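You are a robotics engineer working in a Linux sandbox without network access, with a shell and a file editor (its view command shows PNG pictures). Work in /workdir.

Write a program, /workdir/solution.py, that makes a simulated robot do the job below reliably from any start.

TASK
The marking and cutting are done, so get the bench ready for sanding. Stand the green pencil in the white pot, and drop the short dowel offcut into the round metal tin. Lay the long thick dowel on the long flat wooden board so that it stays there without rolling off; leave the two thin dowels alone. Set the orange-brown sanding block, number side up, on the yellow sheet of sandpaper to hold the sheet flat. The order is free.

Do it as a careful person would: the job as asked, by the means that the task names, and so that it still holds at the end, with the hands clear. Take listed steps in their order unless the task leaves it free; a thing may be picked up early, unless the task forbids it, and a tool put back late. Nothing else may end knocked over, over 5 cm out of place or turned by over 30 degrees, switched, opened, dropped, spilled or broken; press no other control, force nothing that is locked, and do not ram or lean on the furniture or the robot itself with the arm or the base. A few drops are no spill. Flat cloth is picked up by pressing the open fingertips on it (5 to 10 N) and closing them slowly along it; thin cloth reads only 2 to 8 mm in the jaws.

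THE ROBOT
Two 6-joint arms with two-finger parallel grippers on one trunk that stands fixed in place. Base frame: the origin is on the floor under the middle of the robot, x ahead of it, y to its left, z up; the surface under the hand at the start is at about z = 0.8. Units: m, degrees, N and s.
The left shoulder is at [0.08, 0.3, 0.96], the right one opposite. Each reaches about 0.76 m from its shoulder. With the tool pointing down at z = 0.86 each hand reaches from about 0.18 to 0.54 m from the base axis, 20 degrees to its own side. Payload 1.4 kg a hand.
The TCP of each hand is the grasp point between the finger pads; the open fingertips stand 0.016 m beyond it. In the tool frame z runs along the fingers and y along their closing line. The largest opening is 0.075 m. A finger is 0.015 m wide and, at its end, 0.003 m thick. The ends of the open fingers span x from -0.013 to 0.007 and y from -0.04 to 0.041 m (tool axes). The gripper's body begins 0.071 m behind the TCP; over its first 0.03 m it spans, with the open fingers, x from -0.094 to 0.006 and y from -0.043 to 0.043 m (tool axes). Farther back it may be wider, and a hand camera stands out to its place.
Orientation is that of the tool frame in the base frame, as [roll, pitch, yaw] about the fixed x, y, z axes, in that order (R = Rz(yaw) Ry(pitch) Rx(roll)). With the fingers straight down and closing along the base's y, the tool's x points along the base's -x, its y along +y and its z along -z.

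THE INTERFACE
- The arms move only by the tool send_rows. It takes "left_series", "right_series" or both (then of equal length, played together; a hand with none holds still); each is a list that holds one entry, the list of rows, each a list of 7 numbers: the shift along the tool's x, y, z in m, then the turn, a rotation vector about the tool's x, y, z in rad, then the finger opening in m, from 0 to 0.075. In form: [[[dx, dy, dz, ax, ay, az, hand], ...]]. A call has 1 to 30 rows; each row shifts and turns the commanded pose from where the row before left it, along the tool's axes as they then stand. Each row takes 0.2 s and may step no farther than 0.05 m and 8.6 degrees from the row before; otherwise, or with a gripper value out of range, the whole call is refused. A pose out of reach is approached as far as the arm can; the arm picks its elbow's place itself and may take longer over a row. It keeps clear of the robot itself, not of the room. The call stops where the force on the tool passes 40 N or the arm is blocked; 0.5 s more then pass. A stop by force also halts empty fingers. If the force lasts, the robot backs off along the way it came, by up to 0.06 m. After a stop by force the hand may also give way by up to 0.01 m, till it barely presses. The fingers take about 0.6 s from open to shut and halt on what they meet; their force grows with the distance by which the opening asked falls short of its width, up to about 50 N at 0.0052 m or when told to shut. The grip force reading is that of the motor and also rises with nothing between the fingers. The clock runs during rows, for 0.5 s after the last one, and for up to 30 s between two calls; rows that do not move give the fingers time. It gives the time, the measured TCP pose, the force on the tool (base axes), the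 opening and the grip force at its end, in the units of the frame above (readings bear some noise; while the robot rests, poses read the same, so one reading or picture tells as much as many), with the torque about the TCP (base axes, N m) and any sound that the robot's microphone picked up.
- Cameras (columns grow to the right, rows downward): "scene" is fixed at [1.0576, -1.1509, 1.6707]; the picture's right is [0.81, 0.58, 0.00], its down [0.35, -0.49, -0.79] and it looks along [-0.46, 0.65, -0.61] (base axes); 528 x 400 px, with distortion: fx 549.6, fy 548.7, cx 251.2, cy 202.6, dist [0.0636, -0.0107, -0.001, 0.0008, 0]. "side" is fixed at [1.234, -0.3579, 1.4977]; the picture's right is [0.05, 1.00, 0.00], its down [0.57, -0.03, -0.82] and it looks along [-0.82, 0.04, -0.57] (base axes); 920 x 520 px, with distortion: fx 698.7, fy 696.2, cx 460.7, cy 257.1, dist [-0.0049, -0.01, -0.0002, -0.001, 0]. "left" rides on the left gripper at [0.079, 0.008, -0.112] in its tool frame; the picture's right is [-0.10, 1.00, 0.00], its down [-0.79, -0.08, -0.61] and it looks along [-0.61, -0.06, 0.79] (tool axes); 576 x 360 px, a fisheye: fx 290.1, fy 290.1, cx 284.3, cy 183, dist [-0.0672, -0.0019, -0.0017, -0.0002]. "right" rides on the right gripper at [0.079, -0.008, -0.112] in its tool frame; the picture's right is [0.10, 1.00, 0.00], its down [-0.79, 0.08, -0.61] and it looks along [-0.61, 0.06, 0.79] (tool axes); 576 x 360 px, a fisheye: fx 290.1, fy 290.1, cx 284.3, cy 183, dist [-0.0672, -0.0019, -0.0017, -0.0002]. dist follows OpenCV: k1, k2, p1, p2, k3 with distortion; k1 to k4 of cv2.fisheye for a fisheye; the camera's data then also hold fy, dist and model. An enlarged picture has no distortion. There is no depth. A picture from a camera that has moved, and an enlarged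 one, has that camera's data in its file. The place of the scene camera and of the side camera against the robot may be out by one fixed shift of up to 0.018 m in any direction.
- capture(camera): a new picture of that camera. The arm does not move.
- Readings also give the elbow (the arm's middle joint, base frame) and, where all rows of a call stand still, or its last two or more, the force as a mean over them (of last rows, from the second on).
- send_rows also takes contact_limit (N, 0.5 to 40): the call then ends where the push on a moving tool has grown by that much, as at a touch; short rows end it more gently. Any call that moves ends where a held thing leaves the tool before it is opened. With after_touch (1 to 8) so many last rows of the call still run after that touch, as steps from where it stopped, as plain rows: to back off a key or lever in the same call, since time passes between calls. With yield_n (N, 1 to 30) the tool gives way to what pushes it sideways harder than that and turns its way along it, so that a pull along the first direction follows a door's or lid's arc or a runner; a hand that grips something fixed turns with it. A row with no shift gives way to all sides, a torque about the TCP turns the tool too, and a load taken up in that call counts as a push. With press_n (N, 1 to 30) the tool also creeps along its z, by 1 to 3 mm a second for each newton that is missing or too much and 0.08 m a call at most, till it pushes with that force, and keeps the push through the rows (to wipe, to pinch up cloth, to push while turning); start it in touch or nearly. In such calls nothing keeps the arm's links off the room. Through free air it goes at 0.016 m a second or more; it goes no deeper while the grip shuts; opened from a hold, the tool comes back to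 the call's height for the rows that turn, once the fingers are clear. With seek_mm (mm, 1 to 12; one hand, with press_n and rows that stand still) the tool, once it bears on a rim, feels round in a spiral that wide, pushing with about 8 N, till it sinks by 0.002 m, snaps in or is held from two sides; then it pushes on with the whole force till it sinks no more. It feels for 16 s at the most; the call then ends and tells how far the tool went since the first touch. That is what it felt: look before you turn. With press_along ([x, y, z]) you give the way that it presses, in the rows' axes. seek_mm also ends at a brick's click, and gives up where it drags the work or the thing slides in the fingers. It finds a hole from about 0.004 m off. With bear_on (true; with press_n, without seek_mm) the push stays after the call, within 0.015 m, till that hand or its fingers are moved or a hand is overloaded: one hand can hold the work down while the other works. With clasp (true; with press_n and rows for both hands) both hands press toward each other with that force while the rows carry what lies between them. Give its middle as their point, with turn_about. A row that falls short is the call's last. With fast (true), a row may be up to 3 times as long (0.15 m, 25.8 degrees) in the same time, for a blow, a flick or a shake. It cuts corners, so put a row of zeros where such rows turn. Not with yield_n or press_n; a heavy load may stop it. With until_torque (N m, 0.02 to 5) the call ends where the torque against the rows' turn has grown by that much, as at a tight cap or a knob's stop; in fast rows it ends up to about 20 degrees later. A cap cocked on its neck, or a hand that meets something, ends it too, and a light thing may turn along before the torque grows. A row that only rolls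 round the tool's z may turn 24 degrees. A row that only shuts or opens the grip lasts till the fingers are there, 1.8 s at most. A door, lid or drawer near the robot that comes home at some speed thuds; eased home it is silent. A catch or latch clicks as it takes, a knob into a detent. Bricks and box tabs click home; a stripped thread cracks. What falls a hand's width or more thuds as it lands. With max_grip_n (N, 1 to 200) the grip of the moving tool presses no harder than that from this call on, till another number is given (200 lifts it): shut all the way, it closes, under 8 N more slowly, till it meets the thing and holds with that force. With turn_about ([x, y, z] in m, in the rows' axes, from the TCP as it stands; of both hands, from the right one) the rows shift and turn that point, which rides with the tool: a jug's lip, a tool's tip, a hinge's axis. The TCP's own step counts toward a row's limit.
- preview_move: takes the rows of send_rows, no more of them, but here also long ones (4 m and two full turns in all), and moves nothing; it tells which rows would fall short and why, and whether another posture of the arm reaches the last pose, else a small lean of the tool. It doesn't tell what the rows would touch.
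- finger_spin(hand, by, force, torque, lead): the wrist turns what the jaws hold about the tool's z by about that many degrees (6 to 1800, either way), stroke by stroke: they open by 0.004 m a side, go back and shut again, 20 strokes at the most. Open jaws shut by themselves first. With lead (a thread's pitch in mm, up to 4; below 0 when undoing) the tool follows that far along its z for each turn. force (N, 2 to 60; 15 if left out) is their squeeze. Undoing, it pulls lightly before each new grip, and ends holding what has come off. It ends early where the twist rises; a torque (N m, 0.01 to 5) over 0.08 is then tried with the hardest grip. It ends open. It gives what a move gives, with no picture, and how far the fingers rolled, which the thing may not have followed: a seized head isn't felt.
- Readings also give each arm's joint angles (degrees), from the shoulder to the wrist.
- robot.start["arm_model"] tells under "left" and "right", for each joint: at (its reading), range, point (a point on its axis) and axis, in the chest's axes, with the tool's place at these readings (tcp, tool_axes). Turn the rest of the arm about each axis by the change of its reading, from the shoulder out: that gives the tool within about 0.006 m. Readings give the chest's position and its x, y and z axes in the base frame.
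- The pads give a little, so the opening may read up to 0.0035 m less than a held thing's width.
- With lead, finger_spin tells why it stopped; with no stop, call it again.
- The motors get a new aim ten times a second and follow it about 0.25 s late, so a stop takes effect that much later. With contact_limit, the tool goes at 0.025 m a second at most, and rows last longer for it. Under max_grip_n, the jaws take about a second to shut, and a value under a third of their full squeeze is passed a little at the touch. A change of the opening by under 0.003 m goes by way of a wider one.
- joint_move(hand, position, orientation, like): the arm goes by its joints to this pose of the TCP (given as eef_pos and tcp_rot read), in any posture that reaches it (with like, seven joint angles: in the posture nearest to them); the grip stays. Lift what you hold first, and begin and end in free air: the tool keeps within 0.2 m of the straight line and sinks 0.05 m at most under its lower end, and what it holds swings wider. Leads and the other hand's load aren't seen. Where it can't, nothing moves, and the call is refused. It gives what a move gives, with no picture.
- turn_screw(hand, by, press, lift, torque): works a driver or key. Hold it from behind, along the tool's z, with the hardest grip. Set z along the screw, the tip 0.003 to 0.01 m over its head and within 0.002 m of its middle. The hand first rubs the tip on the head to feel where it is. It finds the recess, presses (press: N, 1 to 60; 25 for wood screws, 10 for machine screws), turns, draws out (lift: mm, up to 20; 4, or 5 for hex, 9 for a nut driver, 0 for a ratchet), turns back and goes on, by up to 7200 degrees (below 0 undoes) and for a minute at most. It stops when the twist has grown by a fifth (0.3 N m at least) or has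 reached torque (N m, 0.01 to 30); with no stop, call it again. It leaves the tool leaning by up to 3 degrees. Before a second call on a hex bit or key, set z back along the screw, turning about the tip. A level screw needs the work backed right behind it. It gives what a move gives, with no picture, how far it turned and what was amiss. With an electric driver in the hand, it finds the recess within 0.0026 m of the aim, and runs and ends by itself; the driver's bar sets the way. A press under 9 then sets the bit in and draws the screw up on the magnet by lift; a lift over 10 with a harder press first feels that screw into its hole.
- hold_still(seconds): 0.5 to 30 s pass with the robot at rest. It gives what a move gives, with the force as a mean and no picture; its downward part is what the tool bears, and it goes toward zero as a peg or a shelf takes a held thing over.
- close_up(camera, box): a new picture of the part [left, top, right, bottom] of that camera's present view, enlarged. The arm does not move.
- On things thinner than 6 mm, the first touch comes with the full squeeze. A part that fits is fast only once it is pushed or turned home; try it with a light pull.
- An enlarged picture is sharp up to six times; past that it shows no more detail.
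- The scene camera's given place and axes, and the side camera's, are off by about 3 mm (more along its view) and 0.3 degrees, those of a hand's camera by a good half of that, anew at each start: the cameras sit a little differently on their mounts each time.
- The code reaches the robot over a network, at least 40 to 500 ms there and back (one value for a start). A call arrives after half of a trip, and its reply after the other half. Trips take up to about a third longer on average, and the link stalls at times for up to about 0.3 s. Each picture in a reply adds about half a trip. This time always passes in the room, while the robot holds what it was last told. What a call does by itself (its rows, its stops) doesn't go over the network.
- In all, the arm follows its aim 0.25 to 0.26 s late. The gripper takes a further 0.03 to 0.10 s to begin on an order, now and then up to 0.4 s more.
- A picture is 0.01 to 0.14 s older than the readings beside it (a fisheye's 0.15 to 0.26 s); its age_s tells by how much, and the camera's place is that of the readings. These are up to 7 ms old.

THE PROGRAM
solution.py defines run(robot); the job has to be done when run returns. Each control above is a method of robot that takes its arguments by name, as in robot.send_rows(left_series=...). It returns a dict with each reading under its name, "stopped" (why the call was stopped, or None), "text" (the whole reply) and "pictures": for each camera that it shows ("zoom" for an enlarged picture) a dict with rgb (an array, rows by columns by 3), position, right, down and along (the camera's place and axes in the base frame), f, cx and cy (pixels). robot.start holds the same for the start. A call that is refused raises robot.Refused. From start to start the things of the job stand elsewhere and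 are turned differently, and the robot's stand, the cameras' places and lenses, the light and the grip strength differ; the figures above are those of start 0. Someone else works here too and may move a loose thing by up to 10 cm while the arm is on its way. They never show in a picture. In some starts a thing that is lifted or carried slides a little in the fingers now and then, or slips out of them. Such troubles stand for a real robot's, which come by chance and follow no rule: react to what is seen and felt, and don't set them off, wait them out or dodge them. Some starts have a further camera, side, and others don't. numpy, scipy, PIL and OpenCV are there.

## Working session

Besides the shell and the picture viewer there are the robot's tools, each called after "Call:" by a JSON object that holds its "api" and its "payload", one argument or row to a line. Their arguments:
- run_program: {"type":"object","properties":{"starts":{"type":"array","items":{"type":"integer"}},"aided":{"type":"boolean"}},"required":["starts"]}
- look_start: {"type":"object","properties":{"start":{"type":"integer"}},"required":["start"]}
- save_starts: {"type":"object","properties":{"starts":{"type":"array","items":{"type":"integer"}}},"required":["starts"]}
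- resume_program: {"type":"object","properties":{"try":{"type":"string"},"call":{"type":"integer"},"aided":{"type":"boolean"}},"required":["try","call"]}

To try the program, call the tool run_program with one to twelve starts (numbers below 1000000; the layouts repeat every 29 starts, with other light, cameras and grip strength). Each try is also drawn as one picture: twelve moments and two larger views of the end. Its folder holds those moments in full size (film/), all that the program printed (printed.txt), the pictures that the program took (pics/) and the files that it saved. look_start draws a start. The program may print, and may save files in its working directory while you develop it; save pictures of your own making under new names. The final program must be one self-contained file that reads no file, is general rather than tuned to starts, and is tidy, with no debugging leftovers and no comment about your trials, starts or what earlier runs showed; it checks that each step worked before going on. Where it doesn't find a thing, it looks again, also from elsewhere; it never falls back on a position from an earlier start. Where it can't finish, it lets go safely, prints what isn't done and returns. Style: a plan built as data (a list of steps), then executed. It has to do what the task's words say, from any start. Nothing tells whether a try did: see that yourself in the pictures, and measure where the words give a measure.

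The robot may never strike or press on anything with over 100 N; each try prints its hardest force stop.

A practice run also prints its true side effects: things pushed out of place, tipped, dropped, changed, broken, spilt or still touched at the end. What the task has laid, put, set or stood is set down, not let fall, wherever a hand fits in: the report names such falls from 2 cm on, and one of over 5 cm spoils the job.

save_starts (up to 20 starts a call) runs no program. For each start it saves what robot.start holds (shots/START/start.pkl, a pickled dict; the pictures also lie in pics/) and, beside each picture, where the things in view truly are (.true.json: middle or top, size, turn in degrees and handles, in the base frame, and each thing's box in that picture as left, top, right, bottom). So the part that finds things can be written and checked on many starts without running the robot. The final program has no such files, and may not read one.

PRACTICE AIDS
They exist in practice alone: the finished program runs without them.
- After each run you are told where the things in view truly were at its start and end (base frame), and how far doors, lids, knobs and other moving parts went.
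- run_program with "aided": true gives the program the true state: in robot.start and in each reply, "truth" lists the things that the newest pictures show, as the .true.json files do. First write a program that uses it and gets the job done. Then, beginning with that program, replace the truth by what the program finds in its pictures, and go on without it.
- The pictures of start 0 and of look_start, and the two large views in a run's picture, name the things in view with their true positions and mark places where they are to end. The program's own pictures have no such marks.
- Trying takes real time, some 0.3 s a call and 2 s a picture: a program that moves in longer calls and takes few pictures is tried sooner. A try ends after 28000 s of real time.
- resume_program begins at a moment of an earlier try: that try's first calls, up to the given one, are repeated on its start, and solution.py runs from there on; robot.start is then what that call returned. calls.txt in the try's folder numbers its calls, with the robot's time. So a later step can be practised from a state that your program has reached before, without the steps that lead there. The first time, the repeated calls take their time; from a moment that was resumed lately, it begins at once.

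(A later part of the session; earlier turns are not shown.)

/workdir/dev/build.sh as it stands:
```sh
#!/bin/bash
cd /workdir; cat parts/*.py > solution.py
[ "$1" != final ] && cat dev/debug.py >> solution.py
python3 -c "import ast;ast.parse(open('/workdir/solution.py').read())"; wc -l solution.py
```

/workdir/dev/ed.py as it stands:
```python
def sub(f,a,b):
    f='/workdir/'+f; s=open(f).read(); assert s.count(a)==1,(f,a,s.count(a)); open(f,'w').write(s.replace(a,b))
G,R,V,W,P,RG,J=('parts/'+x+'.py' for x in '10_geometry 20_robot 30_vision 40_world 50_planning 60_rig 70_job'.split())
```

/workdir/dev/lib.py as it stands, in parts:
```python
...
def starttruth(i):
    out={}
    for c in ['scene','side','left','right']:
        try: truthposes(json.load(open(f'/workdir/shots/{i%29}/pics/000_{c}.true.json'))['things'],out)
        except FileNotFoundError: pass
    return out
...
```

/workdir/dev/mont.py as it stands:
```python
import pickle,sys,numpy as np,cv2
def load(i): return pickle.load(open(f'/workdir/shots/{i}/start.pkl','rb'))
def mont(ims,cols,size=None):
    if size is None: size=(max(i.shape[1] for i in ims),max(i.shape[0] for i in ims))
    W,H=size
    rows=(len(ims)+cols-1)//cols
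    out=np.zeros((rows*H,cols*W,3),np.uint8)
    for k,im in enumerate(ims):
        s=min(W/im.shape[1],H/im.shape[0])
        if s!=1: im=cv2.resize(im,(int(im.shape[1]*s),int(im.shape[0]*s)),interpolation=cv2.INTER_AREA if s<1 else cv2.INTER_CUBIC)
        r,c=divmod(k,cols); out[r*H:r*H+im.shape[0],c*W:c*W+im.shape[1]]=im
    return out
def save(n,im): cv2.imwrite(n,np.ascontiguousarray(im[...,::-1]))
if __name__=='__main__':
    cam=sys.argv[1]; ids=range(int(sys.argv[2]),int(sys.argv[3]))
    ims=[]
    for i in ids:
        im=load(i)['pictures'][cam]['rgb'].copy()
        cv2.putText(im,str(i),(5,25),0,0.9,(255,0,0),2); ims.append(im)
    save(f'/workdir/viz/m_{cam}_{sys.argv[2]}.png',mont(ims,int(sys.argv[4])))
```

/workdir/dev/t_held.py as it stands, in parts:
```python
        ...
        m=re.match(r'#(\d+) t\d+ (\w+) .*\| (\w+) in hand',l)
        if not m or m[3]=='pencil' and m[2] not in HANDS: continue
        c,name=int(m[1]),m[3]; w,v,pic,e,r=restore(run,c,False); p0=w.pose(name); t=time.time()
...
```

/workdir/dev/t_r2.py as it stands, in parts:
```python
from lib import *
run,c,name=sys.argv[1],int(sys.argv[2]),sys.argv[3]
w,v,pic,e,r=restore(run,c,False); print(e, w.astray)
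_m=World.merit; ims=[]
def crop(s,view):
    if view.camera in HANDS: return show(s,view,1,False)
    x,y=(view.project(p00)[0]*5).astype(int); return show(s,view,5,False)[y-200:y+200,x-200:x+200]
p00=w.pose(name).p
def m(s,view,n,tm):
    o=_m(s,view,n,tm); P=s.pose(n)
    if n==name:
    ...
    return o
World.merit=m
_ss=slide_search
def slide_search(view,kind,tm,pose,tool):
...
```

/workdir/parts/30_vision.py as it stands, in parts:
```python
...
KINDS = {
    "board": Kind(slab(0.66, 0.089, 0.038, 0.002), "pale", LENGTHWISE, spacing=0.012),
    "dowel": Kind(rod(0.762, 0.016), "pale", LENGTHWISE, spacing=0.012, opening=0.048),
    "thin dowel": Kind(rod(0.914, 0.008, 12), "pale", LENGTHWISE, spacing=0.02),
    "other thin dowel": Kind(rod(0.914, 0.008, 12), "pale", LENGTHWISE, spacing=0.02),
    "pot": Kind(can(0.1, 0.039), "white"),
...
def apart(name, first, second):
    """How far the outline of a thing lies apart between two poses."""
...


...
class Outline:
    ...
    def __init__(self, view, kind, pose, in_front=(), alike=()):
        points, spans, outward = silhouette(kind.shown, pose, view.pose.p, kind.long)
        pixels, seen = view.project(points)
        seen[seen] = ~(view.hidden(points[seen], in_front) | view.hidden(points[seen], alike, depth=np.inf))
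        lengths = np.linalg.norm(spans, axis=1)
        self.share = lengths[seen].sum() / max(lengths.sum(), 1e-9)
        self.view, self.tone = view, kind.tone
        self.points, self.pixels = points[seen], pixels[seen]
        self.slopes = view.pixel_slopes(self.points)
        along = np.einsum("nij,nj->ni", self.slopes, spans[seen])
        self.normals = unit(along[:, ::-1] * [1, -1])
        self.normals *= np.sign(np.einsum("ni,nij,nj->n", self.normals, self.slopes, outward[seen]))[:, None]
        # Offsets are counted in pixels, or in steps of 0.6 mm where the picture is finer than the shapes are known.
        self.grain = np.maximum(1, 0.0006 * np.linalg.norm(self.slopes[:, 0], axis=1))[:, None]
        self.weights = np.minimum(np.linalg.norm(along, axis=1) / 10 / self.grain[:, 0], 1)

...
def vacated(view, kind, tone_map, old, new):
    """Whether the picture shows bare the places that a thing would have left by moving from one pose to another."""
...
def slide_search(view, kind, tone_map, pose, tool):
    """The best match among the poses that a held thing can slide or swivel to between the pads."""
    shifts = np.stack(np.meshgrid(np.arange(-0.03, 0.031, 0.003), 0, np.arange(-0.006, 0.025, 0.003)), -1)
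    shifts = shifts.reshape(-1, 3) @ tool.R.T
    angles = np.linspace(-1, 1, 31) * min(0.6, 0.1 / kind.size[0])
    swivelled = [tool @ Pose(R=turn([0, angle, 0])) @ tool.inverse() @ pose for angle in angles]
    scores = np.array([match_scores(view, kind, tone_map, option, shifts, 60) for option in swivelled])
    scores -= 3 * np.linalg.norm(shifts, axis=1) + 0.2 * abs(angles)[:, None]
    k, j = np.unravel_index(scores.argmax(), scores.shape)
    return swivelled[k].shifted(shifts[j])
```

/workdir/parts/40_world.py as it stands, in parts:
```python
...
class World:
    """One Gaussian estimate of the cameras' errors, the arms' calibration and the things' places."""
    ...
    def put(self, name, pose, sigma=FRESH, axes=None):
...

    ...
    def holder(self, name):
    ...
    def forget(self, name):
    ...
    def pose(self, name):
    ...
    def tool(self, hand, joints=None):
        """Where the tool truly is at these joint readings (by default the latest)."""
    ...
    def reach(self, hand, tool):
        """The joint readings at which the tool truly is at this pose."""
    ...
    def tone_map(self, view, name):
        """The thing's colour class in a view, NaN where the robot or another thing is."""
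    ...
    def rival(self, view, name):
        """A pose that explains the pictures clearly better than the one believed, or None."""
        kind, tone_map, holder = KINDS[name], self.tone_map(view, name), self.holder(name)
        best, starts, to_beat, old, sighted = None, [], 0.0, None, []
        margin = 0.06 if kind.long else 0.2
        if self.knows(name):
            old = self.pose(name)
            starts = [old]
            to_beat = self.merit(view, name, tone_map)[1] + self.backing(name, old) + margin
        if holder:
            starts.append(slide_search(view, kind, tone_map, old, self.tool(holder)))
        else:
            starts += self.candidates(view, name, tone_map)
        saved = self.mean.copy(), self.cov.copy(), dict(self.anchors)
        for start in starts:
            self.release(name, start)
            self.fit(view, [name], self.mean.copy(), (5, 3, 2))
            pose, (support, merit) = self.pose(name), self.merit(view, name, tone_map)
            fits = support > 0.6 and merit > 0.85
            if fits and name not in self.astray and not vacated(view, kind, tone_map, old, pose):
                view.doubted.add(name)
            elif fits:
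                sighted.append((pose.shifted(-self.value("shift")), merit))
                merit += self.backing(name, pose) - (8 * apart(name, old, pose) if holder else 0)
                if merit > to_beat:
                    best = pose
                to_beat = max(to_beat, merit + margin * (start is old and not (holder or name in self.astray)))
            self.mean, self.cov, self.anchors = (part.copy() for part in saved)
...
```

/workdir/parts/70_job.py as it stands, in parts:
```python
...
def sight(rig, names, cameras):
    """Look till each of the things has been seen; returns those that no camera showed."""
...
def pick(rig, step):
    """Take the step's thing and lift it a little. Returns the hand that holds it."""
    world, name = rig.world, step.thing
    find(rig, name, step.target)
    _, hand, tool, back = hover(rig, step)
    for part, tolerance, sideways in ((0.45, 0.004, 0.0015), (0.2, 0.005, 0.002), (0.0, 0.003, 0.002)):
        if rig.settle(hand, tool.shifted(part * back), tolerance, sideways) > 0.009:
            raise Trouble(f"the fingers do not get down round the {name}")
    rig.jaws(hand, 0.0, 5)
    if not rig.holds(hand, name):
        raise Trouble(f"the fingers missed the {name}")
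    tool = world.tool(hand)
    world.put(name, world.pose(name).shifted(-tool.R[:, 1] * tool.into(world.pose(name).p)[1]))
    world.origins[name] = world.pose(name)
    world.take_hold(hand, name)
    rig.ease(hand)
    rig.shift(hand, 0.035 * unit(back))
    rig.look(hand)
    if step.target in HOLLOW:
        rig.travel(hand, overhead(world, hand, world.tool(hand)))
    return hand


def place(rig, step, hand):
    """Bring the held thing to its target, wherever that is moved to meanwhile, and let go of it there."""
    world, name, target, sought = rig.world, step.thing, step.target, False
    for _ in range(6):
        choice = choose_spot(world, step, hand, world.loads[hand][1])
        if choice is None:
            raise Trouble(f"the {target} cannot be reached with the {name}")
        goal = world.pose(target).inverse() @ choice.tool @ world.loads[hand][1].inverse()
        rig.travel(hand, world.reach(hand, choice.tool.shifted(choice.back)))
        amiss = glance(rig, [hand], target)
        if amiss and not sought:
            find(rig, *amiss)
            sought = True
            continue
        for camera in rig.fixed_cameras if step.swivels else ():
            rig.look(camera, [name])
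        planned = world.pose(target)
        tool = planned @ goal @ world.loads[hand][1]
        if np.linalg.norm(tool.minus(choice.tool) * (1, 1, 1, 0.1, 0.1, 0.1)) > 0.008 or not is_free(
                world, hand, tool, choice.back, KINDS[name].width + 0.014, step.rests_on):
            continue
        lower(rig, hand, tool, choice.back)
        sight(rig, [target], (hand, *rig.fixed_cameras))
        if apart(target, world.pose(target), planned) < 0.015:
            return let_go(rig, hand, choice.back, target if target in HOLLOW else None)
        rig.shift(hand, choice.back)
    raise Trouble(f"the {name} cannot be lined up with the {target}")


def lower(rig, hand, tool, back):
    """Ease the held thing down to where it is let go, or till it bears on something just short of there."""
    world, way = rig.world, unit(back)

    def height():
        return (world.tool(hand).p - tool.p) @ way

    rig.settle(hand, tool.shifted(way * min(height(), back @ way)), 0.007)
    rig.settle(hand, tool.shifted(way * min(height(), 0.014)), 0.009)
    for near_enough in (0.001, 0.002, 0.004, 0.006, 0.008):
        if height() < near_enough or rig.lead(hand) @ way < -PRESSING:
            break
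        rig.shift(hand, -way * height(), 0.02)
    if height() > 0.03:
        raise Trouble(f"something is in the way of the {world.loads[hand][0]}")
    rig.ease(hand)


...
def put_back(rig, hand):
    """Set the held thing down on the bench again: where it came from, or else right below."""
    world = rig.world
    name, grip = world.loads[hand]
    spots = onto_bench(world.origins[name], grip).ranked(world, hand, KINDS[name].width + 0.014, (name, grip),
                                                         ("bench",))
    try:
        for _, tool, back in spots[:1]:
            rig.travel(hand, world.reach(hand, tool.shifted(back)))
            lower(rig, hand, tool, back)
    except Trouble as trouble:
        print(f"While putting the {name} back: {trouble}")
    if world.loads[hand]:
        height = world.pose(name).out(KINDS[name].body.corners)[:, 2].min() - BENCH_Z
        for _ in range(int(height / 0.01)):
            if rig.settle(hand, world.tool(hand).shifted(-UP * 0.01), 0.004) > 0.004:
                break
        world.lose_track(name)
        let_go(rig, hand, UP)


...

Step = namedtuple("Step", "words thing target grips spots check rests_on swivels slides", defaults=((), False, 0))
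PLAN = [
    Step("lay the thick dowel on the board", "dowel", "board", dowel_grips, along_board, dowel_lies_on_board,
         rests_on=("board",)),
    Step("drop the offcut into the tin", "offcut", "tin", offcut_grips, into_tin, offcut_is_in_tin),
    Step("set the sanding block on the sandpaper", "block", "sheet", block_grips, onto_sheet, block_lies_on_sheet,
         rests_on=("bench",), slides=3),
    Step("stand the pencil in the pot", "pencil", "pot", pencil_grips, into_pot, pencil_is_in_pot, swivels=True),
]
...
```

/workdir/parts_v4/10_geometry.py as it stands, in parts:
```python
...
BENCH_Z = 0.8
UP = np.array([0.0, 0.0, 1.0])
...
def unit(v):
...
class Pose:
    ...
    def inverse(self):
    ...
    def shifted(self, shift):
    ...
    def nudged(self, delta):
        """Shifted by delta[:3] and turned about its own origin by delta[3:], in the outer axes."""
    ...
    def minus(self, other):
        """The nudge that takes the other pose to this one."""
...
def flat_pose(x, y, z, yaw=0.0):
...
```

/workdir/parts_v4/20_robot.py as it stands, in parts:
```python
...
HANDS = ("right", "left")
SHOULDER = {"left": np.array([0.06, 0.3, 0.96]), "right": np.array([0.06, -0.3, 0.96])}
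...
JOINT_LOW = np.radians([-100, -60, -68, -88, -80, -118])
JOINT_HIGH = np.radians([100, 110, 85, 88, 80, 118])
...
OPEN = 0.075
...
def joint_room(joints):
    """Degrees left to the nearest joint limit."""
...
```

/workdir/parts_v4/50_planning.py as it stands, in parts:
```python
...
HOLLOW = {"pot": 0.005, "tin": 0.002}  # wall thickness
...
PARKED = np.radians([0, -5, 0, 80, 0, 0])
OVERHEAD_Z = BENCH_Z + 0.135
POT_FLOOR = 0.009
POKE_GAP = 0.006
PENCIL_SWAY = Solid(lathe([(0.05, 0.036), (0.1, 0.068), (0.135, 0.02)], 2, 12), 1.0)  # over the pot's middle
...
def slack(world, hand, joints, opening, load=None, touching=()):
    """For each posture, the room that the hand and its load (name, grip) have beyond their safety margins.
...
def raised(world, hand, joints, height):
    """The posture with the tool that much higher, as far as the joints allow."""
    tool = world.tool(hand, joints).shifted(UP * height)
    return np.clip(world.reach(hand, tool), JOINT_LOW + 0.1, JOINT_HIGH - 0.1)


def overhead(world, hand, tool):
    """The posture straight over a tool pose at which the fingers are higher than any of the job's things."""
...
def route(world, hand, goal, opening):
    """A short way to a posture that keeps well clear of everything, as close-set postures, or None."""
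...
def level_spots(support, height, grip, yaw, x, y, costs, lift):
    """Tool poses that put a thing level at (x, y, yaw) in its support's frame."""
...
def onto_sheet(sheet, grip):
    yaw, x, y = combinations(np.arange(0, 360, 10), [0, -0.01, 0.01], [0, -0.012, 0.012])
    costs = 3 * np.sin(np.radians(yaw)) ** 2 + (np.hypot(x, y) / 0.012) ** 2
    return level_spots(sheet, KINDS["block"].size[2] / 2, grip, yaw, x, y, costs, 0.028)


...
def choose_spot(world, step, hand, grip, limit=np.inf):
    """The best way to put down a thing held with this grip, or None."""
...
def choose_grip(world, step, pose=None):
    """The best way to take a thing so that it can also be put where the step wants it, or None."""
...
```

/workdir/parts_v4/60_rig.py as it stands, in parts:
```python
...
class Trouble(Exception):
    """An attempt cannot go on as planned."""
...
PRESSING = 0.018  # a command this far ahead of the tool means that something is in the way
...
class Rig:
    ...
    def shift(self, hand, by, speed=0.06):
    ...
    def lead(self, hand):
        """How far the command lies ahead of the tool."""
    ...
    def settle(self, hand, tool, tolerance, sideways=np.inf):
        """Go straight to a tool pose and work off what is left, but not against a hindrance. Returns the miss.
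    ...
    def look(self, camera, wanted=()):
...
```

View /workdir/viz/a.png

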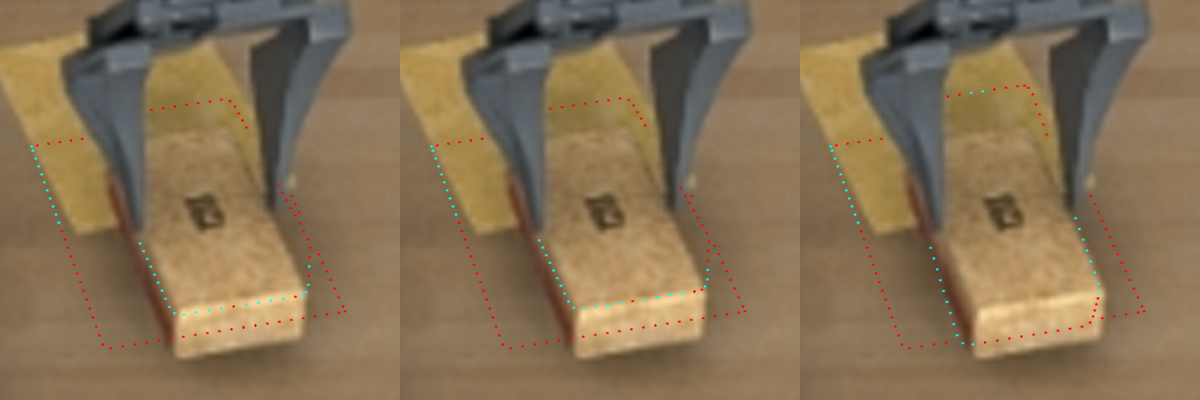

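```bash
cd /workdir/dev; export OPENBLAS_NUM_THREADS=1; cp -r ../parts ../parts_v5; python3 - <<'E'
from ed import *
sub(V,'''    lengths = np.linalg.norm(spans, axis=1)
    pick = np.searchsorted''','''    if not len(points):  # the camera is inside the body
        return np.zeros(len(shifts))
    lengths = np.linalg.norm(spans, axis=1)
    pick = np.searchsorted''')
sub(V,'''    """The best match among the poses that a held thing can slide or swivel to between the pads."""
    shifts = np.stack(np.meshgrid(np.arange(-0.03, 0.031, 0.003), 0, np.arange(-0.006, 0.025, 0.003)), -1)''',
'''    """The best matches among the poses that a held thing can slide to between the pads, and swivel to as well."""
    shifts = np.stack(np.meshgrid(np.arange(-0.03, 0.031, 0.003), 0, np.arange(-0.006, 0.025, 0.003)), -1)''')
sub(V,'''    return swivelled[k].shifted(shifts[j])''','''    return [pose.shifted(shifts[scores[len(angles) // 2].argmax()]), swivelled[k].shifted(shifts[j])]''')
sub(W,'''            starts.append(slide_search(view, kind, tone_map, old, self.tool(holder)))''','''            starts += slide_search(view, kind, tone_map, old, self.tool(holder))''')
E
sed -i '/^_ss=slide_search/,/^import lib/d' t_r2.py; for c in 120 121 111 113; do python3 t_r2.py 019_start215 $c block | cut -c1-200; done
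```

```text
{'camera': 'scene', 'args': (['sheet'],), 'call': 120} {'offcut'}
block [ 532.2 -159.9  837.9] in hand [ 0.1 -0.1  6.9] ax 40 support 0.45 merit 0.44 share 0.64
block [ 530.8 -160.2  838.6] in hand [ 0.6 -0.2  5.3] ax 38 support 0.51 merit 0.48 share 0.63
block [ 527.7 -160.1  806.3] in hand [26.2  0.6 25.3] ax 41 support 0.79 merit 0.97 share 0.90
block [ 523.3 -161.3  823.9] in hand [16.4  0.1  9.9] ax 60 support 0.48 merit 0.76 share 0.64
['block'] [{'name': 'coarse sanding block', 'centre': [0.544, -0.154, 0.816], 'size': [0.12, 0.064, 0.032], 'yaw': -170.0, 'tilt': 0, 'foot_top_z': [0.8, 0.833]}]
{'camera': 'side', 'args': (['sheet'],), 'call': 121} {'offcut'}
block [ 532.2 -159.9  837.9] in hand [ 0.1 -0.   6.9] ax 40 support 0.63 merit 0.47 share 0.71
block [ 530.8 -160.1  837.5] in hand [1.3 0.  6.1] ax 39 support 0.64 merit 0.56 share 0.71
block [ 534.9 -159.2  811.7] in hand [17.3  0.1 26.9] ax 41 support 0.73 merit 1.00 share 0.83
block [ 535.  -159.1  812. ] in hand [17.   0.1 26.7] ax 43 support 0.77 merit 1.05 share 0.81
['block'] [{'name': 'coarse sanding block', 'centre': [0.544, -0.154, 0.817], 'size': [0.12, 0.064, 0.032], 'yaw': -170.0, 'tilt': 0, 'foot_top_z': [0.8, 0.833]}]
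{'camera': 'right', 'args': (), 'call': 111} {'offcut'}
block [548.5  46.  839.6] in hand [-1.1  0.2  6.5] ax 40 support 0.32 merit 0.14 share 0.81
block [548.1  45.8 840.5] in hand [-1.3  0.1  5.5] ax 39 support 0.39 merit 0.21 share 0.89
block [549.9  46.9 811.2] in hand [15.5  0.4 29.6] ax 41 support 0.76 merit 1.17 share 0.91
block [544.2  44.  809.7] in hand [21.2  1.7 27.1] ax 50 support 0.54 merit 0.81 share 0.97
[] [{'name': 'coarse sanding block', 'centre': [0.558, 0.051, 0.816], 'size': [0.12, 0.064, 0.032], 'yaw': -150.0, 'tilt': 0, 'foot_top_z': [0.8, 0.832]}]
{'camera': 'right', 'args': (['sheet'],), 'call': 113} {'offcut'}
block [ 508.6 -165.   843. ] in hand [-0.1 -0.6  6.9] ax 40 support 0.45 merit 0.36 share 0.87
block [ 508.5 -165.2  843.6] in hand [-0.4 -1.2  6.3] ax 41 support 0.52 merit 0.40 share 0.90
block [ 501.4 -166.7  822.2] in hand [18.6 -2.  18.6] ax 39 support 0.78 merit 1.17 share 0.84
block [ 492.9 -167.9  811.6] in hand [32.1 -0.9 21.2] ax 59 support 0.49 merit 1.08 share 1.00
[] [{'name': 'coarse sanding block', 'centre': [0.519, -0.158, 0.822], 'size': [0.12, 0.064, 0.032], 'yaw': -170.0, 'tilt': 1, 'foot_top_z': [0.805, 0.838]}]
```

View /workdir/viz/a.png

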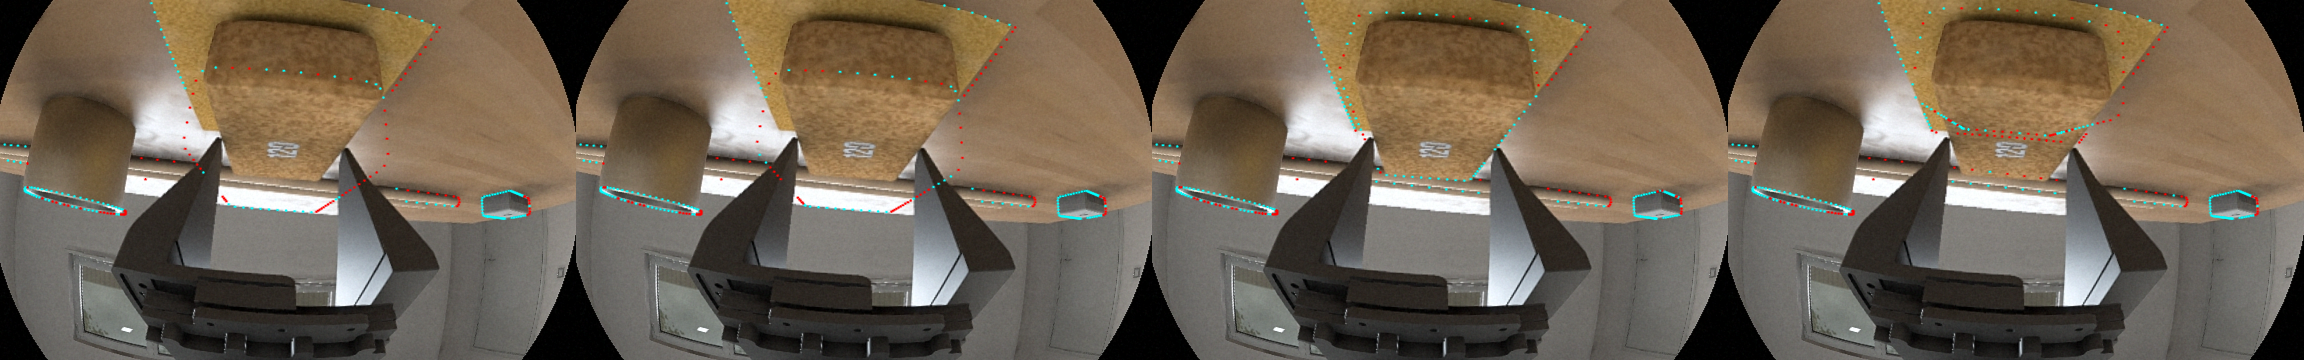

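```bash
cd /workdir/dev; export OPENBLAS_NUM_THREADS=1; python3 - <<'E'
from ed import *
sub(W,'''            if fits and name not in self.astray and not vacated(view, kind, tone_map, old, pose):''','''            if fits and not (holder or name in self.astray or vacated(view, kind, tone_map, old, pose)):''')
E
sed -i "s/if not m or m\[3\]=='pencil' and m\[2\] not in HANDS: continue/if not m or m[3]=='pencil' and m[2] in HANDS: continue/" t_held.py
(python3 t_held.py 019 > /tmp/h1.txt &  python3 t_held.py 018 016 > /tmp/h2.txt; wait); cat /tmp/h1.txt /tmp/h2.txt | cut -c1-150
```

```text
019_start215 111 right block MOVED by 30 zerr 23>-5 tilt 1>2 true 0 sup 0.8 0.5s
019_start215 113 right block MOVED by 22 zerr 21>-1 tilt 1>0 true 1 sup 0.8 0.6s
019_start215 119 right block  by 0 zerr 22>22 tilt 7>7 true 0 sup 0.3 0.5s
019_start215 120 scene block MOVED by 31 zerr 22>-7 tilt 7>5 true 0 sup 0.9 0.8s
019_start215 121 side block MOVED by 28 zerr 21>-4 tilt 7>4 true 0 sup 0.8 0.8s
019_start216 152 scene pencil  by 0 zerr 11>11 tilt 81>81 true 83 sup 0.9 0.8s
019_start216 153 scene pencil  by 0 zerr 11>11 tilt 81>81 true 83 sup 0.9 0.7s
019_start216 154 side pencil MOVED by 11 zerr 11>1 tilt 81>81 true 83 sup 0.9 1.0s
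019_start217 75 right offcut  by 0 zerr 23>23 tilt 7>7 true 14 sup 0.3 1.2s
019_start218 155 scene pencil MOVED by 12 zerr 6>-6 tilt 90>89 true 89 sup 0.9 0.7s
019_start218 156 scene pencil MOVED by 13 zerr 6>-6 tilt 90>89 true 89 sup 0.9 0.7s
019_start220 110 left block MOVED by 4 zerr 0>-2 tilt 1>0 true 1 sup 1.0 0.6s
019_start221 81 right offcut MOVED by 28 zerr 1>14 tilt 14>13 true 17 sup 1.0 0.6s
019_start221 106 right block MOVED by 4 zerr 3>1 tilt 1>3 true 2 sup 0.6 0.5s
019_start221 113 right block MOVED by 20 zerr 1>-13 tilt 0>0 true 0 sup 0.7 0.5s
019_start221 147 side pencil MOVED by 31 zerr -2>-1 tilt 90>78 true 89 sup 0.8 0.7s
019_start221 150 scene pencil MOVED by 27 zerr -24>-5 tilt 89>84 true 96 sup 0.9 0.7s
019_start221 151 scene pencil MOVED by 27 zerr -24>-5 tilt 89>84 true 96 sup 0.9 0.7s
019_start221 157 side pencil MOVED by 8 zerr -2>-2 tilt 90>89 true 90 sup 0.8 0.8s
019_start222 77 right offcut MOVED by 26 zerr 36>55 tilt 2>2 true 10 sup 0.6 1.3s
019_start222 153 scene pencil MOVED by 7 zerr -3>-9 tilt 75>74 true 75 sup 1.0 0.7s
019_start223 75 right offcut MOVED by 4 zerr 2>-2 tilt 1>2 true 1 sup 1.0 0.6s
019_start223 149 scene pencil MOVED by 8 zerr -6>-11 tilt 90>89 true 90 sup 1.0 0.8s
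019_start223 150 scene pencil MOVED by 7 zerr -6>-9 tilt 90>89 true 89 sup 0.9 0.8s
019_start225 101 left block MOVED by 3 zerr 1>-1 tilt 1>0 true 1 sup 1.0 0.5s
019_start225 103 left block MOVED by 4 zerr 3>1 tilt 1>2 true 1 sup 0.8 0.5s
019_start225 109 left block MOVED by 5 zerr 2>-1 tilt 1>1 true 1 sup 0.9 0.5s
019_start226 161 scene pencil MOVED by 19 zerr 6>8 tilt 89>82 true 97 sup 0.8 0.7s
019_start226 162 scene pencil MOVED by 19 zerr 6>8 tilt 89>82 true 97 sup 0.8 0.7s
019_start226 166 scene pencil MOVED by 7 zerr 10>10 tilt 90>87 true 90 sup 0.8 0.8s
019_start226 167 scene pencil  by 0 zerr 10>10 tilt 90>89 true 90 sup 0.7 0.7s
019_start226 168 side pencil  by 0 zerr 10>10 tilt 89>89 true 90 sup 0.8 0.7s
{'dowel': 50, 'offcut': 44, 'block': 44, 'pencil': 56}
016_start203 127 right block MOVED by 4 zerr -0>-1 tilt 1>1 true 1 sup 1.0 0.6s
016_start204 75 side offcut MOVED by 3 zerr -1>2 tilt 13>14 true 18 sup 1.0 0.8s
016_start205 78 side offcut MOVED by 11 zerr -1>-4 tilt 13>32 true 15 sup 0.8 0.9s
016_start205 129 left block MOVED by 3 zerr 0>-2 tilt 2>2 true 2 sup 1.0 0.6s
016_start206 106 right block MOVED by 4 zerr 0>-2 tilt 1>1 true 1 sup 1.0 0.5s
016_start207 102 left block MOVED by 4 zerr 1>-0 tilt 1>1 true 1 sup 1.0 0.5s
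016_start208 126 side block MOVED by 6 zerr 0>-3 tilt 1>2 true 1 sup 0.9 0.7s
016_start209 73 side offcut MOVED by 5 zerr -0>3 tilt 4>3 true 4 sup 1.0 0.8s
016_start211 34 scene dowel MOVED by 3 zerr -0>1 tilt 1>1 true 1 sup 1.0 0.8s
016_start211 112 scene block MOVED by 5 zerr 4>3 tilt 1>1 true 2 sup 1.0 0.7s
016_start211 121 scene block MOVED by 5 zerr 3>5 tilt 1>1 true 1 sup 1.0 0.7s
016_start212 128 side pencil  by 0 zerr 9>9 tilt 90>90 true 89 sup 0.0 0.7s
016_start213 107 right block MOVED by 4 zerr 1>-0 tilt 1>1 true 1 sup 1.0 0.6s
016_start213 145 side pencil MOVED by 5 zerr -5>-9 tilt 90>89 true 89 sup 0.8 0.7s
016_start214 139 right block MOVED by 6 zerr 3>-1 tilt 2>4 true 4 sup 1.0 0.5s
018_start206 110 right block MOVED by 3 zerr 1>-1 tilt 1>0 true 1 sup 1.0 0.4s
018_start206 152 scene pencil MOVED by 4 zerr 6>5 tilt 90>89 true 89 sup 1.0 0.6s
018_start206 153 scene pencil MOVED by 4 zerr 6>5 tilt 90>89 true 89 sup 1.0 0.6s
018_start208 114 scene block MOVED by 7 zerr 3>-0 tilt 2>2 true 2 sup 0.7 0.8s
018_start208 152 scene pencil MOVED by 24 zerr -24>-1 tilt 90>90 true 90 sup 0.9 0.7s
018_start208 153 scene pencil MOVED by 24 zerr -24>-1 tilt 90>90 true 90 sup 0.9 0.6s
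018_start208 157 scene pencil MOVED by 3 zerr -1>-2 tilt 82>82 true 82 sup 0.9 0.7s
018_start209 145 scene block MOVED by 8 zerr 7>2 tilt 1>1 true 1 sup 1.0 0.7s
018_start209 187 scene pencil  by 0 zerr -10>-10 tilt 75>75 true 76 sup 0.2 0.6s
018_start209 188 scene pencil  by 0 zerr -10>-10 tilt 75>75 true 76 sup 0.2 0.6s
018_start209 189 side pencil  by 0 zerr -10>-10 tilt 75>75 true 76 sup 0.8 0.6s
018_start209 195 scene pencil  by 0 zerr -10>-10 tilt 75>75 true 75 sup 0.0 0.6s
018_start212 69 right offcut MOVED by 11 zerr 2>11 tilt 0>2 true 1 sup 1.0 0.4s
{'dowel': 97, 'offcut': 79, 'block': 82, 'pencil': 52}
```

```bash
cd /workdir/dev; export OPENBLAS_NUM_THREADS=1; python3 - <<'E'
from ed import *
sub(W,'''        kind, tone_map, holder = KINDS[name], self.tone_map(view, name), self.holder(name)
''','''        kind, tone_map, holder = KINDS[name], self.tone_map(view, name), self.holder(name)
        if holder == view.camera and kind.width < 0.05:  # from there, a slim thing's swivel does not show
            return None
''')
sub(P,'''    """The posture with the tool that much higher, as far as the joints allow."""
    tool = world.tool(hand, joints).shifted(UP * height)
    return np.clip(world.reach(hand, tool), JOINT_LOW + 0.1, JOINT_HIGH - 0.1)
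''','''    """The posture with the tool that much higher, tipped outward as far as it takes to keep the joints at ease."""
    tool = world.tool(hand, joints).shifted(UP * height)
    outward = np.r_[0, 0, 0, unit(np.cross(tool.p - SHOULDER[hand], UP))]
    tips = np.radians(np.arange(0, 31, 2))
    options = world.reach(hand, tool.nudged(np.outer(tips, outward)))
    ease = np.minimum(joint_room(options), min(AT_EASE, joint_room(joints))) - 5 * tips
    return np.clip(options[ease.argmax()], JOINT_LOW + 0.03, JOINT_HIGH - 0.03)
''')
sub(P,'''OVERHEAD_Z = BENCH_Z + 0.135
''','''OVERHEAD_Z = BENCH_Z + 0.135
AT_EASE = 18  # degrees from a joint's limit
''')
sub(P,'''    return level_spots(sheet, KINDS["block"].size[2] / 2, grip, yaw, x, y, costs, 0.028)''',
'''    hover = 0.003  # pressed on by a held block, the sheet creeps away
    return level_spots(sheet, KINDS["block"].size[2] / 2 + hover, grip, yaw, x, y, costs, 0.042)''')
sub(J,'''    rig.shift(hand, 0.035 * unit(back))
    rig.look(hand)
''','''    rig.shift(hand, 0.045 * unit(back))
    rig.look(hand, [name])
''')
sub(J,'''        for camera in rig.fixed_cameras if step.swivels else ():''','''        for camera in (hand, *rig.fixed_cameras) if step.watched else ():''')
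sub(J,'''        lower(rig, hand, tool, choice.back)
        sight(rig, [target], (hand, *rig.fixed_cameras))
        if apart(target, world.pose(target), planned) < 0.015:
            return let_go''','''        bring_close(rig, hand, tool, choice.back)
        sight(rig, [target], (hand, *rig.fixed_cameras))
        if apart(target, world.pose(target), planned) < 0.015:
            lower(rig, hand, tool, choice.back)
            return let_go''')
sub(J,'''def lower(rig, hand, tool, back):
    """Ease the held thing down to where it is let go, or till it bears on something just short of there."""
    world, way = rig.world, unit(back)

    def height():
        return (world.tool(hand).p - tool.p) @ way

    rig.settle(hand, tool.shifted(way * min(height(), back @ way)), 0.007)
    rig.settle(hand, tool.shifted(way * min(height(), 0.014)), 0.009)
    for near_enough in (0.001, 0.002, 0.004, 0.006, 0.008):
        if height() < near_enough or rig.lead(hand) @ way < -PRESSING:
            break
        rig.shift(hand, -way * height(), 0.02)
    if height() > 0.03:
        raise Trouble(f"something is in the way of the {world.loads[hand][0]}")
    rig.ease(hand)
''','''def short_of(rig, hand, tool, back):
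    """How much of the way in to a tool pose is left."""
    return (rig.world.tool(hand).p - tool.p) @ unit(back)


def bring_close(rig, hand, tool, back):
    """Line the held thing up with its way in, and take it most of that way."""
    for left, tolerance in ((np.linalg.norm(back), 0.007), (0.014, 0.009)):
        rig.settle(hand, tool.shifted(unit(back) * min(left, short_of(rig, hand, tool, back))), tolerance)


def lower(rig, hand, tool, back):
    """Ease the held thing down to where it is let go, or till it bears on something just short of there."""
    for near_enough in (0.001, 0.002, 0.004, 0.006, 0.008):
        left = short_of(rig, hand, tool, back)
        if left < near_enough or rig.lead(hand) @ unit(back) < -PRESSING:
            break
        rig.shift(hand, -left * unit(back), 0.02)
    if short_of(rig, hand, tool, back) > 0.03:
        raise Trouble(f"something is in the way of the {rig.world.loads[hand][0]}")
    rig.ease(hand)
''')
sub(J,'''            lower(rig, hand, tool, back)
    except''','''            bring_close(rig, hand, tool, back)
            lower(rig, hand, tool, back)
    except''')
sub(J,'rests_on swivels slides','rests_on watched slides')
sub(J,'''rests_on=("bench",), slides=3)''','''rests_on=("bench",), watched=True, slides=3)''')
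sub(J,'pencil_is_in_pot, swivels=True','pencil_is_in_pot, watched=True')
sub(J,'''    except Trouble as trouble:
        print(f"While trying to {words}: {trouble}")''','''    except (Trouble, LookupError, ValueError) as trouble:
        print(f"While trying to {words}: {trouble}")''')
E
cat t_plan.py
```

```text
from lib import *
def desc(w,c):
    q=np.degrees(w.reach(c.hand,c.tool)); z=c.tool.R[:,2]
    return f'{c.hand[0]} c{c.cost:.0f} t{np.degrees(np.arccos(-z[2].clip(-1,1))):.0f} r{np.degrees(np.arcsin(c.tool.R[2,1])):.0f}'
for i in eval(sys.argv[1]):
    w=World(); T=starttruth(i)
    for n,p in T.items(): w.put(n,p.shifted([float(sys.argv[2]),0,0]))
    w.put('thin dowel',flat_pose(T['sheet'].p[0]+.177+float(sys.argv[2]),T['sheet'].p[1]-.13,.808,90))
    for h in HANDS: w.joints[h]=PARKED; w.widths[h]=OPEN
    o='';t=time.time()
    for st in PLAN:
        c=choose_grip(w,st)
        if not c or c.cost>AWKWARD:
            o+=st.thing+(f' {desc(w,c)}' if c else ' NONE'); d=st.slides and choose_clasp(w,st,c)
            if d: P=d.motion[-1]@w.pose('block'); o+=f' push {[desc(w,p) for p in d.pokes.values()]} to {P.p[:2]*1e3} {heading(P.R[:,0])%180:.0f} > '; w.put(st.thing,P); c=choose_grip(w,st)
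        if not c: continue
        g=w.pose(st.thing).inverse()@c.tool; s=choose_spot(w,st,c.hand,g)
        if c.cost>5 or o.endswith('> '): o+=f'{st.thing} {desc(w,c)} > {desc(w,s)[2:]} | '
        w.put(st.thing,s.tool@g.inverse())
        if st.target in HOLLOW:
            w.forget(st.thing); w.inside[st.thing]=st.target
            vs=views_onto(w.pose(st.target).p+UP*KINDS[st.target].size[2]/2).ranked(w,'right',OPEN)
            if not vs or vs[0][0]>5: o+=f' view {st.target} {vs and round(vs[0][0],1)} '
    if o: print(i,o,f'{time.time()-t:.0f}s',flush=True)
```

```bash
cd /workdir/dev; export OPENBLAS_NUM_THREADS=1; cat > t_over.py <<'E'
from lib import *
for i in eval(sys.argv[1]):
    w=World(); T=starttruth(i)
    for n,p in T.items(): w.put(n,p)
    w.put('thin dowel',flat_pose(T['sheet'].p[0]+.177,T['sheet'].p[1]-.13,.808,90))
    for h in HANDS: w.joints[h]=PARKED; w.widths[h]=OPEN
    o=''
    for st in PLAN:
        c=choose_grip(w,st)
        if not c: continue
        pre=c.tool.shifted(c.back); q0=w.reach(c.hand,pre); q=overhead(w,c.hand,pre); t=w.tool(c.hand,q)
        p1=route(w,c.hand,q,KINDS[st.thing].opening)
        line=t.nudged(np.outer(np.linspace(0,1,8),pre.minus(t))); sp=slack(w,c.hand,w.reach(c.hand,line),KINDS[st.thing].opening).min()
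        o+=f'| {st.thing[:3]} z{t.p[2]*1e3:.0f} tip{np.degrees(np.linalg.norm(t.minus(pre)[3:])):.0f} el{np.degrees(q0[2])+90:.0f}>{np.degrees(q[2])+90:.0f} wr{np.degrees(q0[3]):.0f}>{np.degrees(q[3]):.0f} sp{sp*1e3:.0f} '+('NOROUTE ' if p1 is None else '')
        g=w.pose(st.thing).inverse()@c.tool; s=choose_spot(w,st,c.hand,g)
        w.joints[c.hand]=q if st.target in HOLLOW else w.reach(c.hand,c.tool.shifted(.045*unit(c.back))); w.widths[c.hand]=KINDS[st.thing].width; w.loads[c.hand]=(st.thing,g)
        p2=route(w,c.hand,w.reach(c.hand,s.tool.shifted(s.back)),KINDS[st.thing].width)
        o+='NOROUTE2 ' if p2 is None else f'm{np.degrees(p2[:,2].min())+90:.0f} '
        w.loads[c.hand]=None; w.joints[c.hand]=PARKED
        w.put(st.thing,s.tool@g.inverse())
        if st.target in HOLLOW: w.forget(st.thing); w.inside[st.thing]=st.target
    print(i,o,flush=True)
E
(python3 t_over.py "range(0,15)" > /tmp/h1.txt & python3 t_over.py "range(15,29)" > /tmp/h2.txt; wait); cat /tmp/h1.txt /tmp/h2.txt
```

```text
0 | dow z935 tip2 el90>85 wr62>69 sp25 m93 | off z935 tip6 el41>47 wr76>73 sp25 m43 | blo z935 tip4 el44>45 wr39>40 sp25 m44 | pen z935 tip8 el66>67 wr67>69 sp25 m67 
1 | dow z935 tip2 el90>85 wr62>69 sp25 m93 | off z935 tip4 el45>45 wr41>43 sp25 m37 | blo z935 tip4 el44>44 wr38>38 sp25 m44 | pen z935 tip10 el56>62 wr71>69 sp25 m62 
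2 | dow z935 tip2 el88>83 wr62>69 sp25 m88 | off z935 tip6 el40>46 wr57>54 sp25 m46 | blo z935 tip4 el33>33 wr54>56 sp13 m36 | pen z935 tip10 el60>66 wr69>67 sp25 m66 
3 | dow z935 tip2 el93>87 wr61>68 sp25 m93 | off z935 tip2 el51>44 wr45>52 sp25 m36 | blo z935 tip6 el39>45 wr68>65 sp25 m44 | pen z935 tip0 el105>95 wr44>61 sp25 m71 
4 | dow z935 tip0 el105>97 wr57>67 sp25 m108 | off z935 tip6 el62>64 wr72>72 sp25 m38 | blo z935 tip0 el117>110 wr13>24 sp25 m37 | pen z935 tip4 el87>80 wr58>68 sp25 m80 
5 | dow z935 tip2 el89>84 wr62>69 sp25 m92 | off z935 tip4 el41>42 wr35>36 sp25 m42 | blo z935 tip0 el82>75 wr28>38 sp13 m35 | pen z935 tip8 el44>47 wr75>75 sp25 m47 
6 | dow z935 tip6 el72>74 wr68>68 sp25 m76 | off z935 tip4 el37>37 wr47>48 sp25 m37 | pen z935 tip4 el61>54 wr61>69 sp17 m41 
7 | dow z935 tip2 el93>87 wr61>68 sp25 m93 | off z935 tip6 el33>40 wr71>67 sp25 m40 | blo z935 tip6 el42>47 wr68>65 sp25 m46 | pen z935 tip6 el75>71 wr63>69 sp25 m71 
8 | dow z935 tip2 el90>85 wr62>69 sp25 m93 | off z935 tip4 el41>41 wr47>49 sp25 m41 | blo z935 tip0 el59>48 wr51>62 sp13 m43 | pen z935 tip4 el81>74 wr60>70 sp25 m39 
9 | dow z935 tip0 el117>110 wr44>55 sp25 m120 | off z935 tip4 el45>45 wr43>45 sp25 m45 | blo z935 tip4 el46>46 wr49>50 sp25 m48 | pen z935 tip2 el98>88 wr54>68 sp25 m86 
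10 | dow z935 tip2 el89>84 wr62>69 sp25 m92 | off z935 tip6 el38>46 wr49>44 sp25 m43 | blo z935 tip4 el47>46 wr52>53 sp25 m49 | pen z935 tip10 el44>52 wr77>72 sp25 m52 
11 | dow z935 tip0 el94>86 wr60>70 sp25 m94 | off z935 tip6 el49>53 wr68>66 sp25 m44 | blo z935 tip0 el56>44 wr34>45 sp25 m56 | pen z935 tip0 el78>64 wr34>50 sp25 m33 
12 | dow z935 tip0 el105>98 wr57>67 sp25 m90 | off z935 tip6 el37>44 wr59>55 sp25 m44 | blo z935 tip4 el34>34 wr54>55 sp25 m36 | pen z935 tip2 el91>81 wr56>70 sp25 m81 
13 | dow z935 tip2 el89>84 wr62>69 sp25 m92 | off z935 tip6 el37>44 wr61>58 sp25 m42 | blo z935 tip4 el44>45 wr37>38 sp25 m44 | pen z935 tip8 el35>41 wr66>65 sp25 m30 
14 | dow z935 tip0 el105>97 wr57>67 sp25 m108 | off z935 tip6 el53>55 wr73>72 sp25 m38 | blo z935 tip0 el98>91 wr14>24 sp25 m37 | pen z935 tip6 el78>75 wr61>68 sp25 m75 
15 | dow z935 tip0 el107>99 wr57>67 sp25 m90 | off z935 tip6 el38>43 wr70>67 sp25 m43 | blo z935 tip4 el42>41 wr63>64 sp25 m45 | pen z935 tip6 el75>72 wr62>69 sp25 m72 
16 | dow z935 tip2 el89>84 wr62>69 sp25 m92 | off z935 tip0 el55>43 wr29>41 sp25 m39 | blo z935 tip2 el50>43 wr50>57 sp25 m52 | pen z935 tip10 el62>67 wr68>66 sp25 m54 
17 | dow z935 tip0 el105>97 wr57>67 sp25 m108 | off z935 tip0 el59>47 wr36>48 sp25 m47 | blo z935 tip2 el60>54 wr59>66 sp25 m37 | pen z935 tip0 el81>67 wr46>63 sp25 m38 
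18 | dow z935 tip2 el89>84 wr62>69 sp25 m92 | off z935 tip0 el51>41 wr18>29 sp25 m35 | blo z935 tip4 el40>42 wr34>34 sp25 m39 | pen z935 tip6 el72>68 wr64>70 sp25 m68 
19 | dow z935 tip2 el89>84 wr62>69 sp25 m92 | off z935 tip2 el52>44 wr46>53 sp25 m44 | blo z935 tip4 el35>36 wr46>47 sp25 m36 | pen z935 tip2 el57>44 wr47>61 sp25 m44 
20 | dow z935 tip2 el89>84 wr62>69 sp25 m92 | off z935 tip6 el36>42 wr72>69 sp25 m38 | blo z935 tip0 el128>121 wr-3>9 sp23 m35 | pen z935 tip6 el73>69 wr63>70 sp25 m69 
21 | dow z935 tip0 el104>97 wr57>67 sp25 m107 | off z935 tip6 el37>44 wr58>54 sp25 m44 | blo z935 tip4 el35>35 wr54>55 sp25 m37 | pen z935 tip8 el71>70 wr64>67 sp25 m70 
22 | dow z935 tip0 el100>92 wr59>69 sp25 m100 | off z935 tip2 el53>45 wr58>65 sp25 m36 | blo z935 tip0 el66>56 wr48>59 sp25 m47 | pen z935 tip4 el84>77 wr59>69 sp25 m75 
23 | dow z935 tip0 el105>97 wr57>67 sp25 m108 | off z935 tip4 el39>39 wr45>47 sp25 m36 | blo z935 tip0 el120>113 wr8>19 sp25 m37 | pen z935 tip4 el89>81 wr57>68 sp25 m81 
24 | dow z935 tip0 el104>97 wr57>67 sp25 m107 | off z935 tip6 el36>43 wr66>62 sp24 m40 | blo z935 tip4 el47>46 wr59>61 sp25 m50 | pen z935 tip2 el95>86 wr55>68 sp25 m84 
25 | dow z935 tip2 el90>85 wr62>69 sp25 m93 | off z935 tip0 el54>42 wr22>34 sp25 m40 | blo z935 tip0 el74>66 wr23>34 sp14 m43 | pen z935 tip8 el39>44 wr68>67 sp25 m36 
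26 | dow z935 tip0 el109>101 wr56>67 sp25 m109 | off z935 tip6 el48>52 wr73>71 sp25 m49 | blo z935 tip4 el43>44 wr38>38 sp25 m43 | pen z935 tip6 el81>77 wr60>67 sp25 m76 
27 | dow z935 tip2 el87>82 wr63>70 sp25 m81 | off z935 tip4 el44>44 wr34>35 sp24 m44 | blo z935 tip4 el36>36 wr45>46 sp25 m37 | pen z935 tip0 el69>54 wr36>52 sp25 m41 
28 | dow z935 tip2 el89>84 wr62>69 sp25 m92 | off z935 tip0 el60>48 wr37>48 sp25 m45 | blo z935 tip4 el42>41 wr58>60 sp25 m45 | pen z935 tip6 el72>69 wr64>70 sp25 m50 
```

```bash
cd /workdir; dev/build.sh
```

```text
1767 solution.py
```

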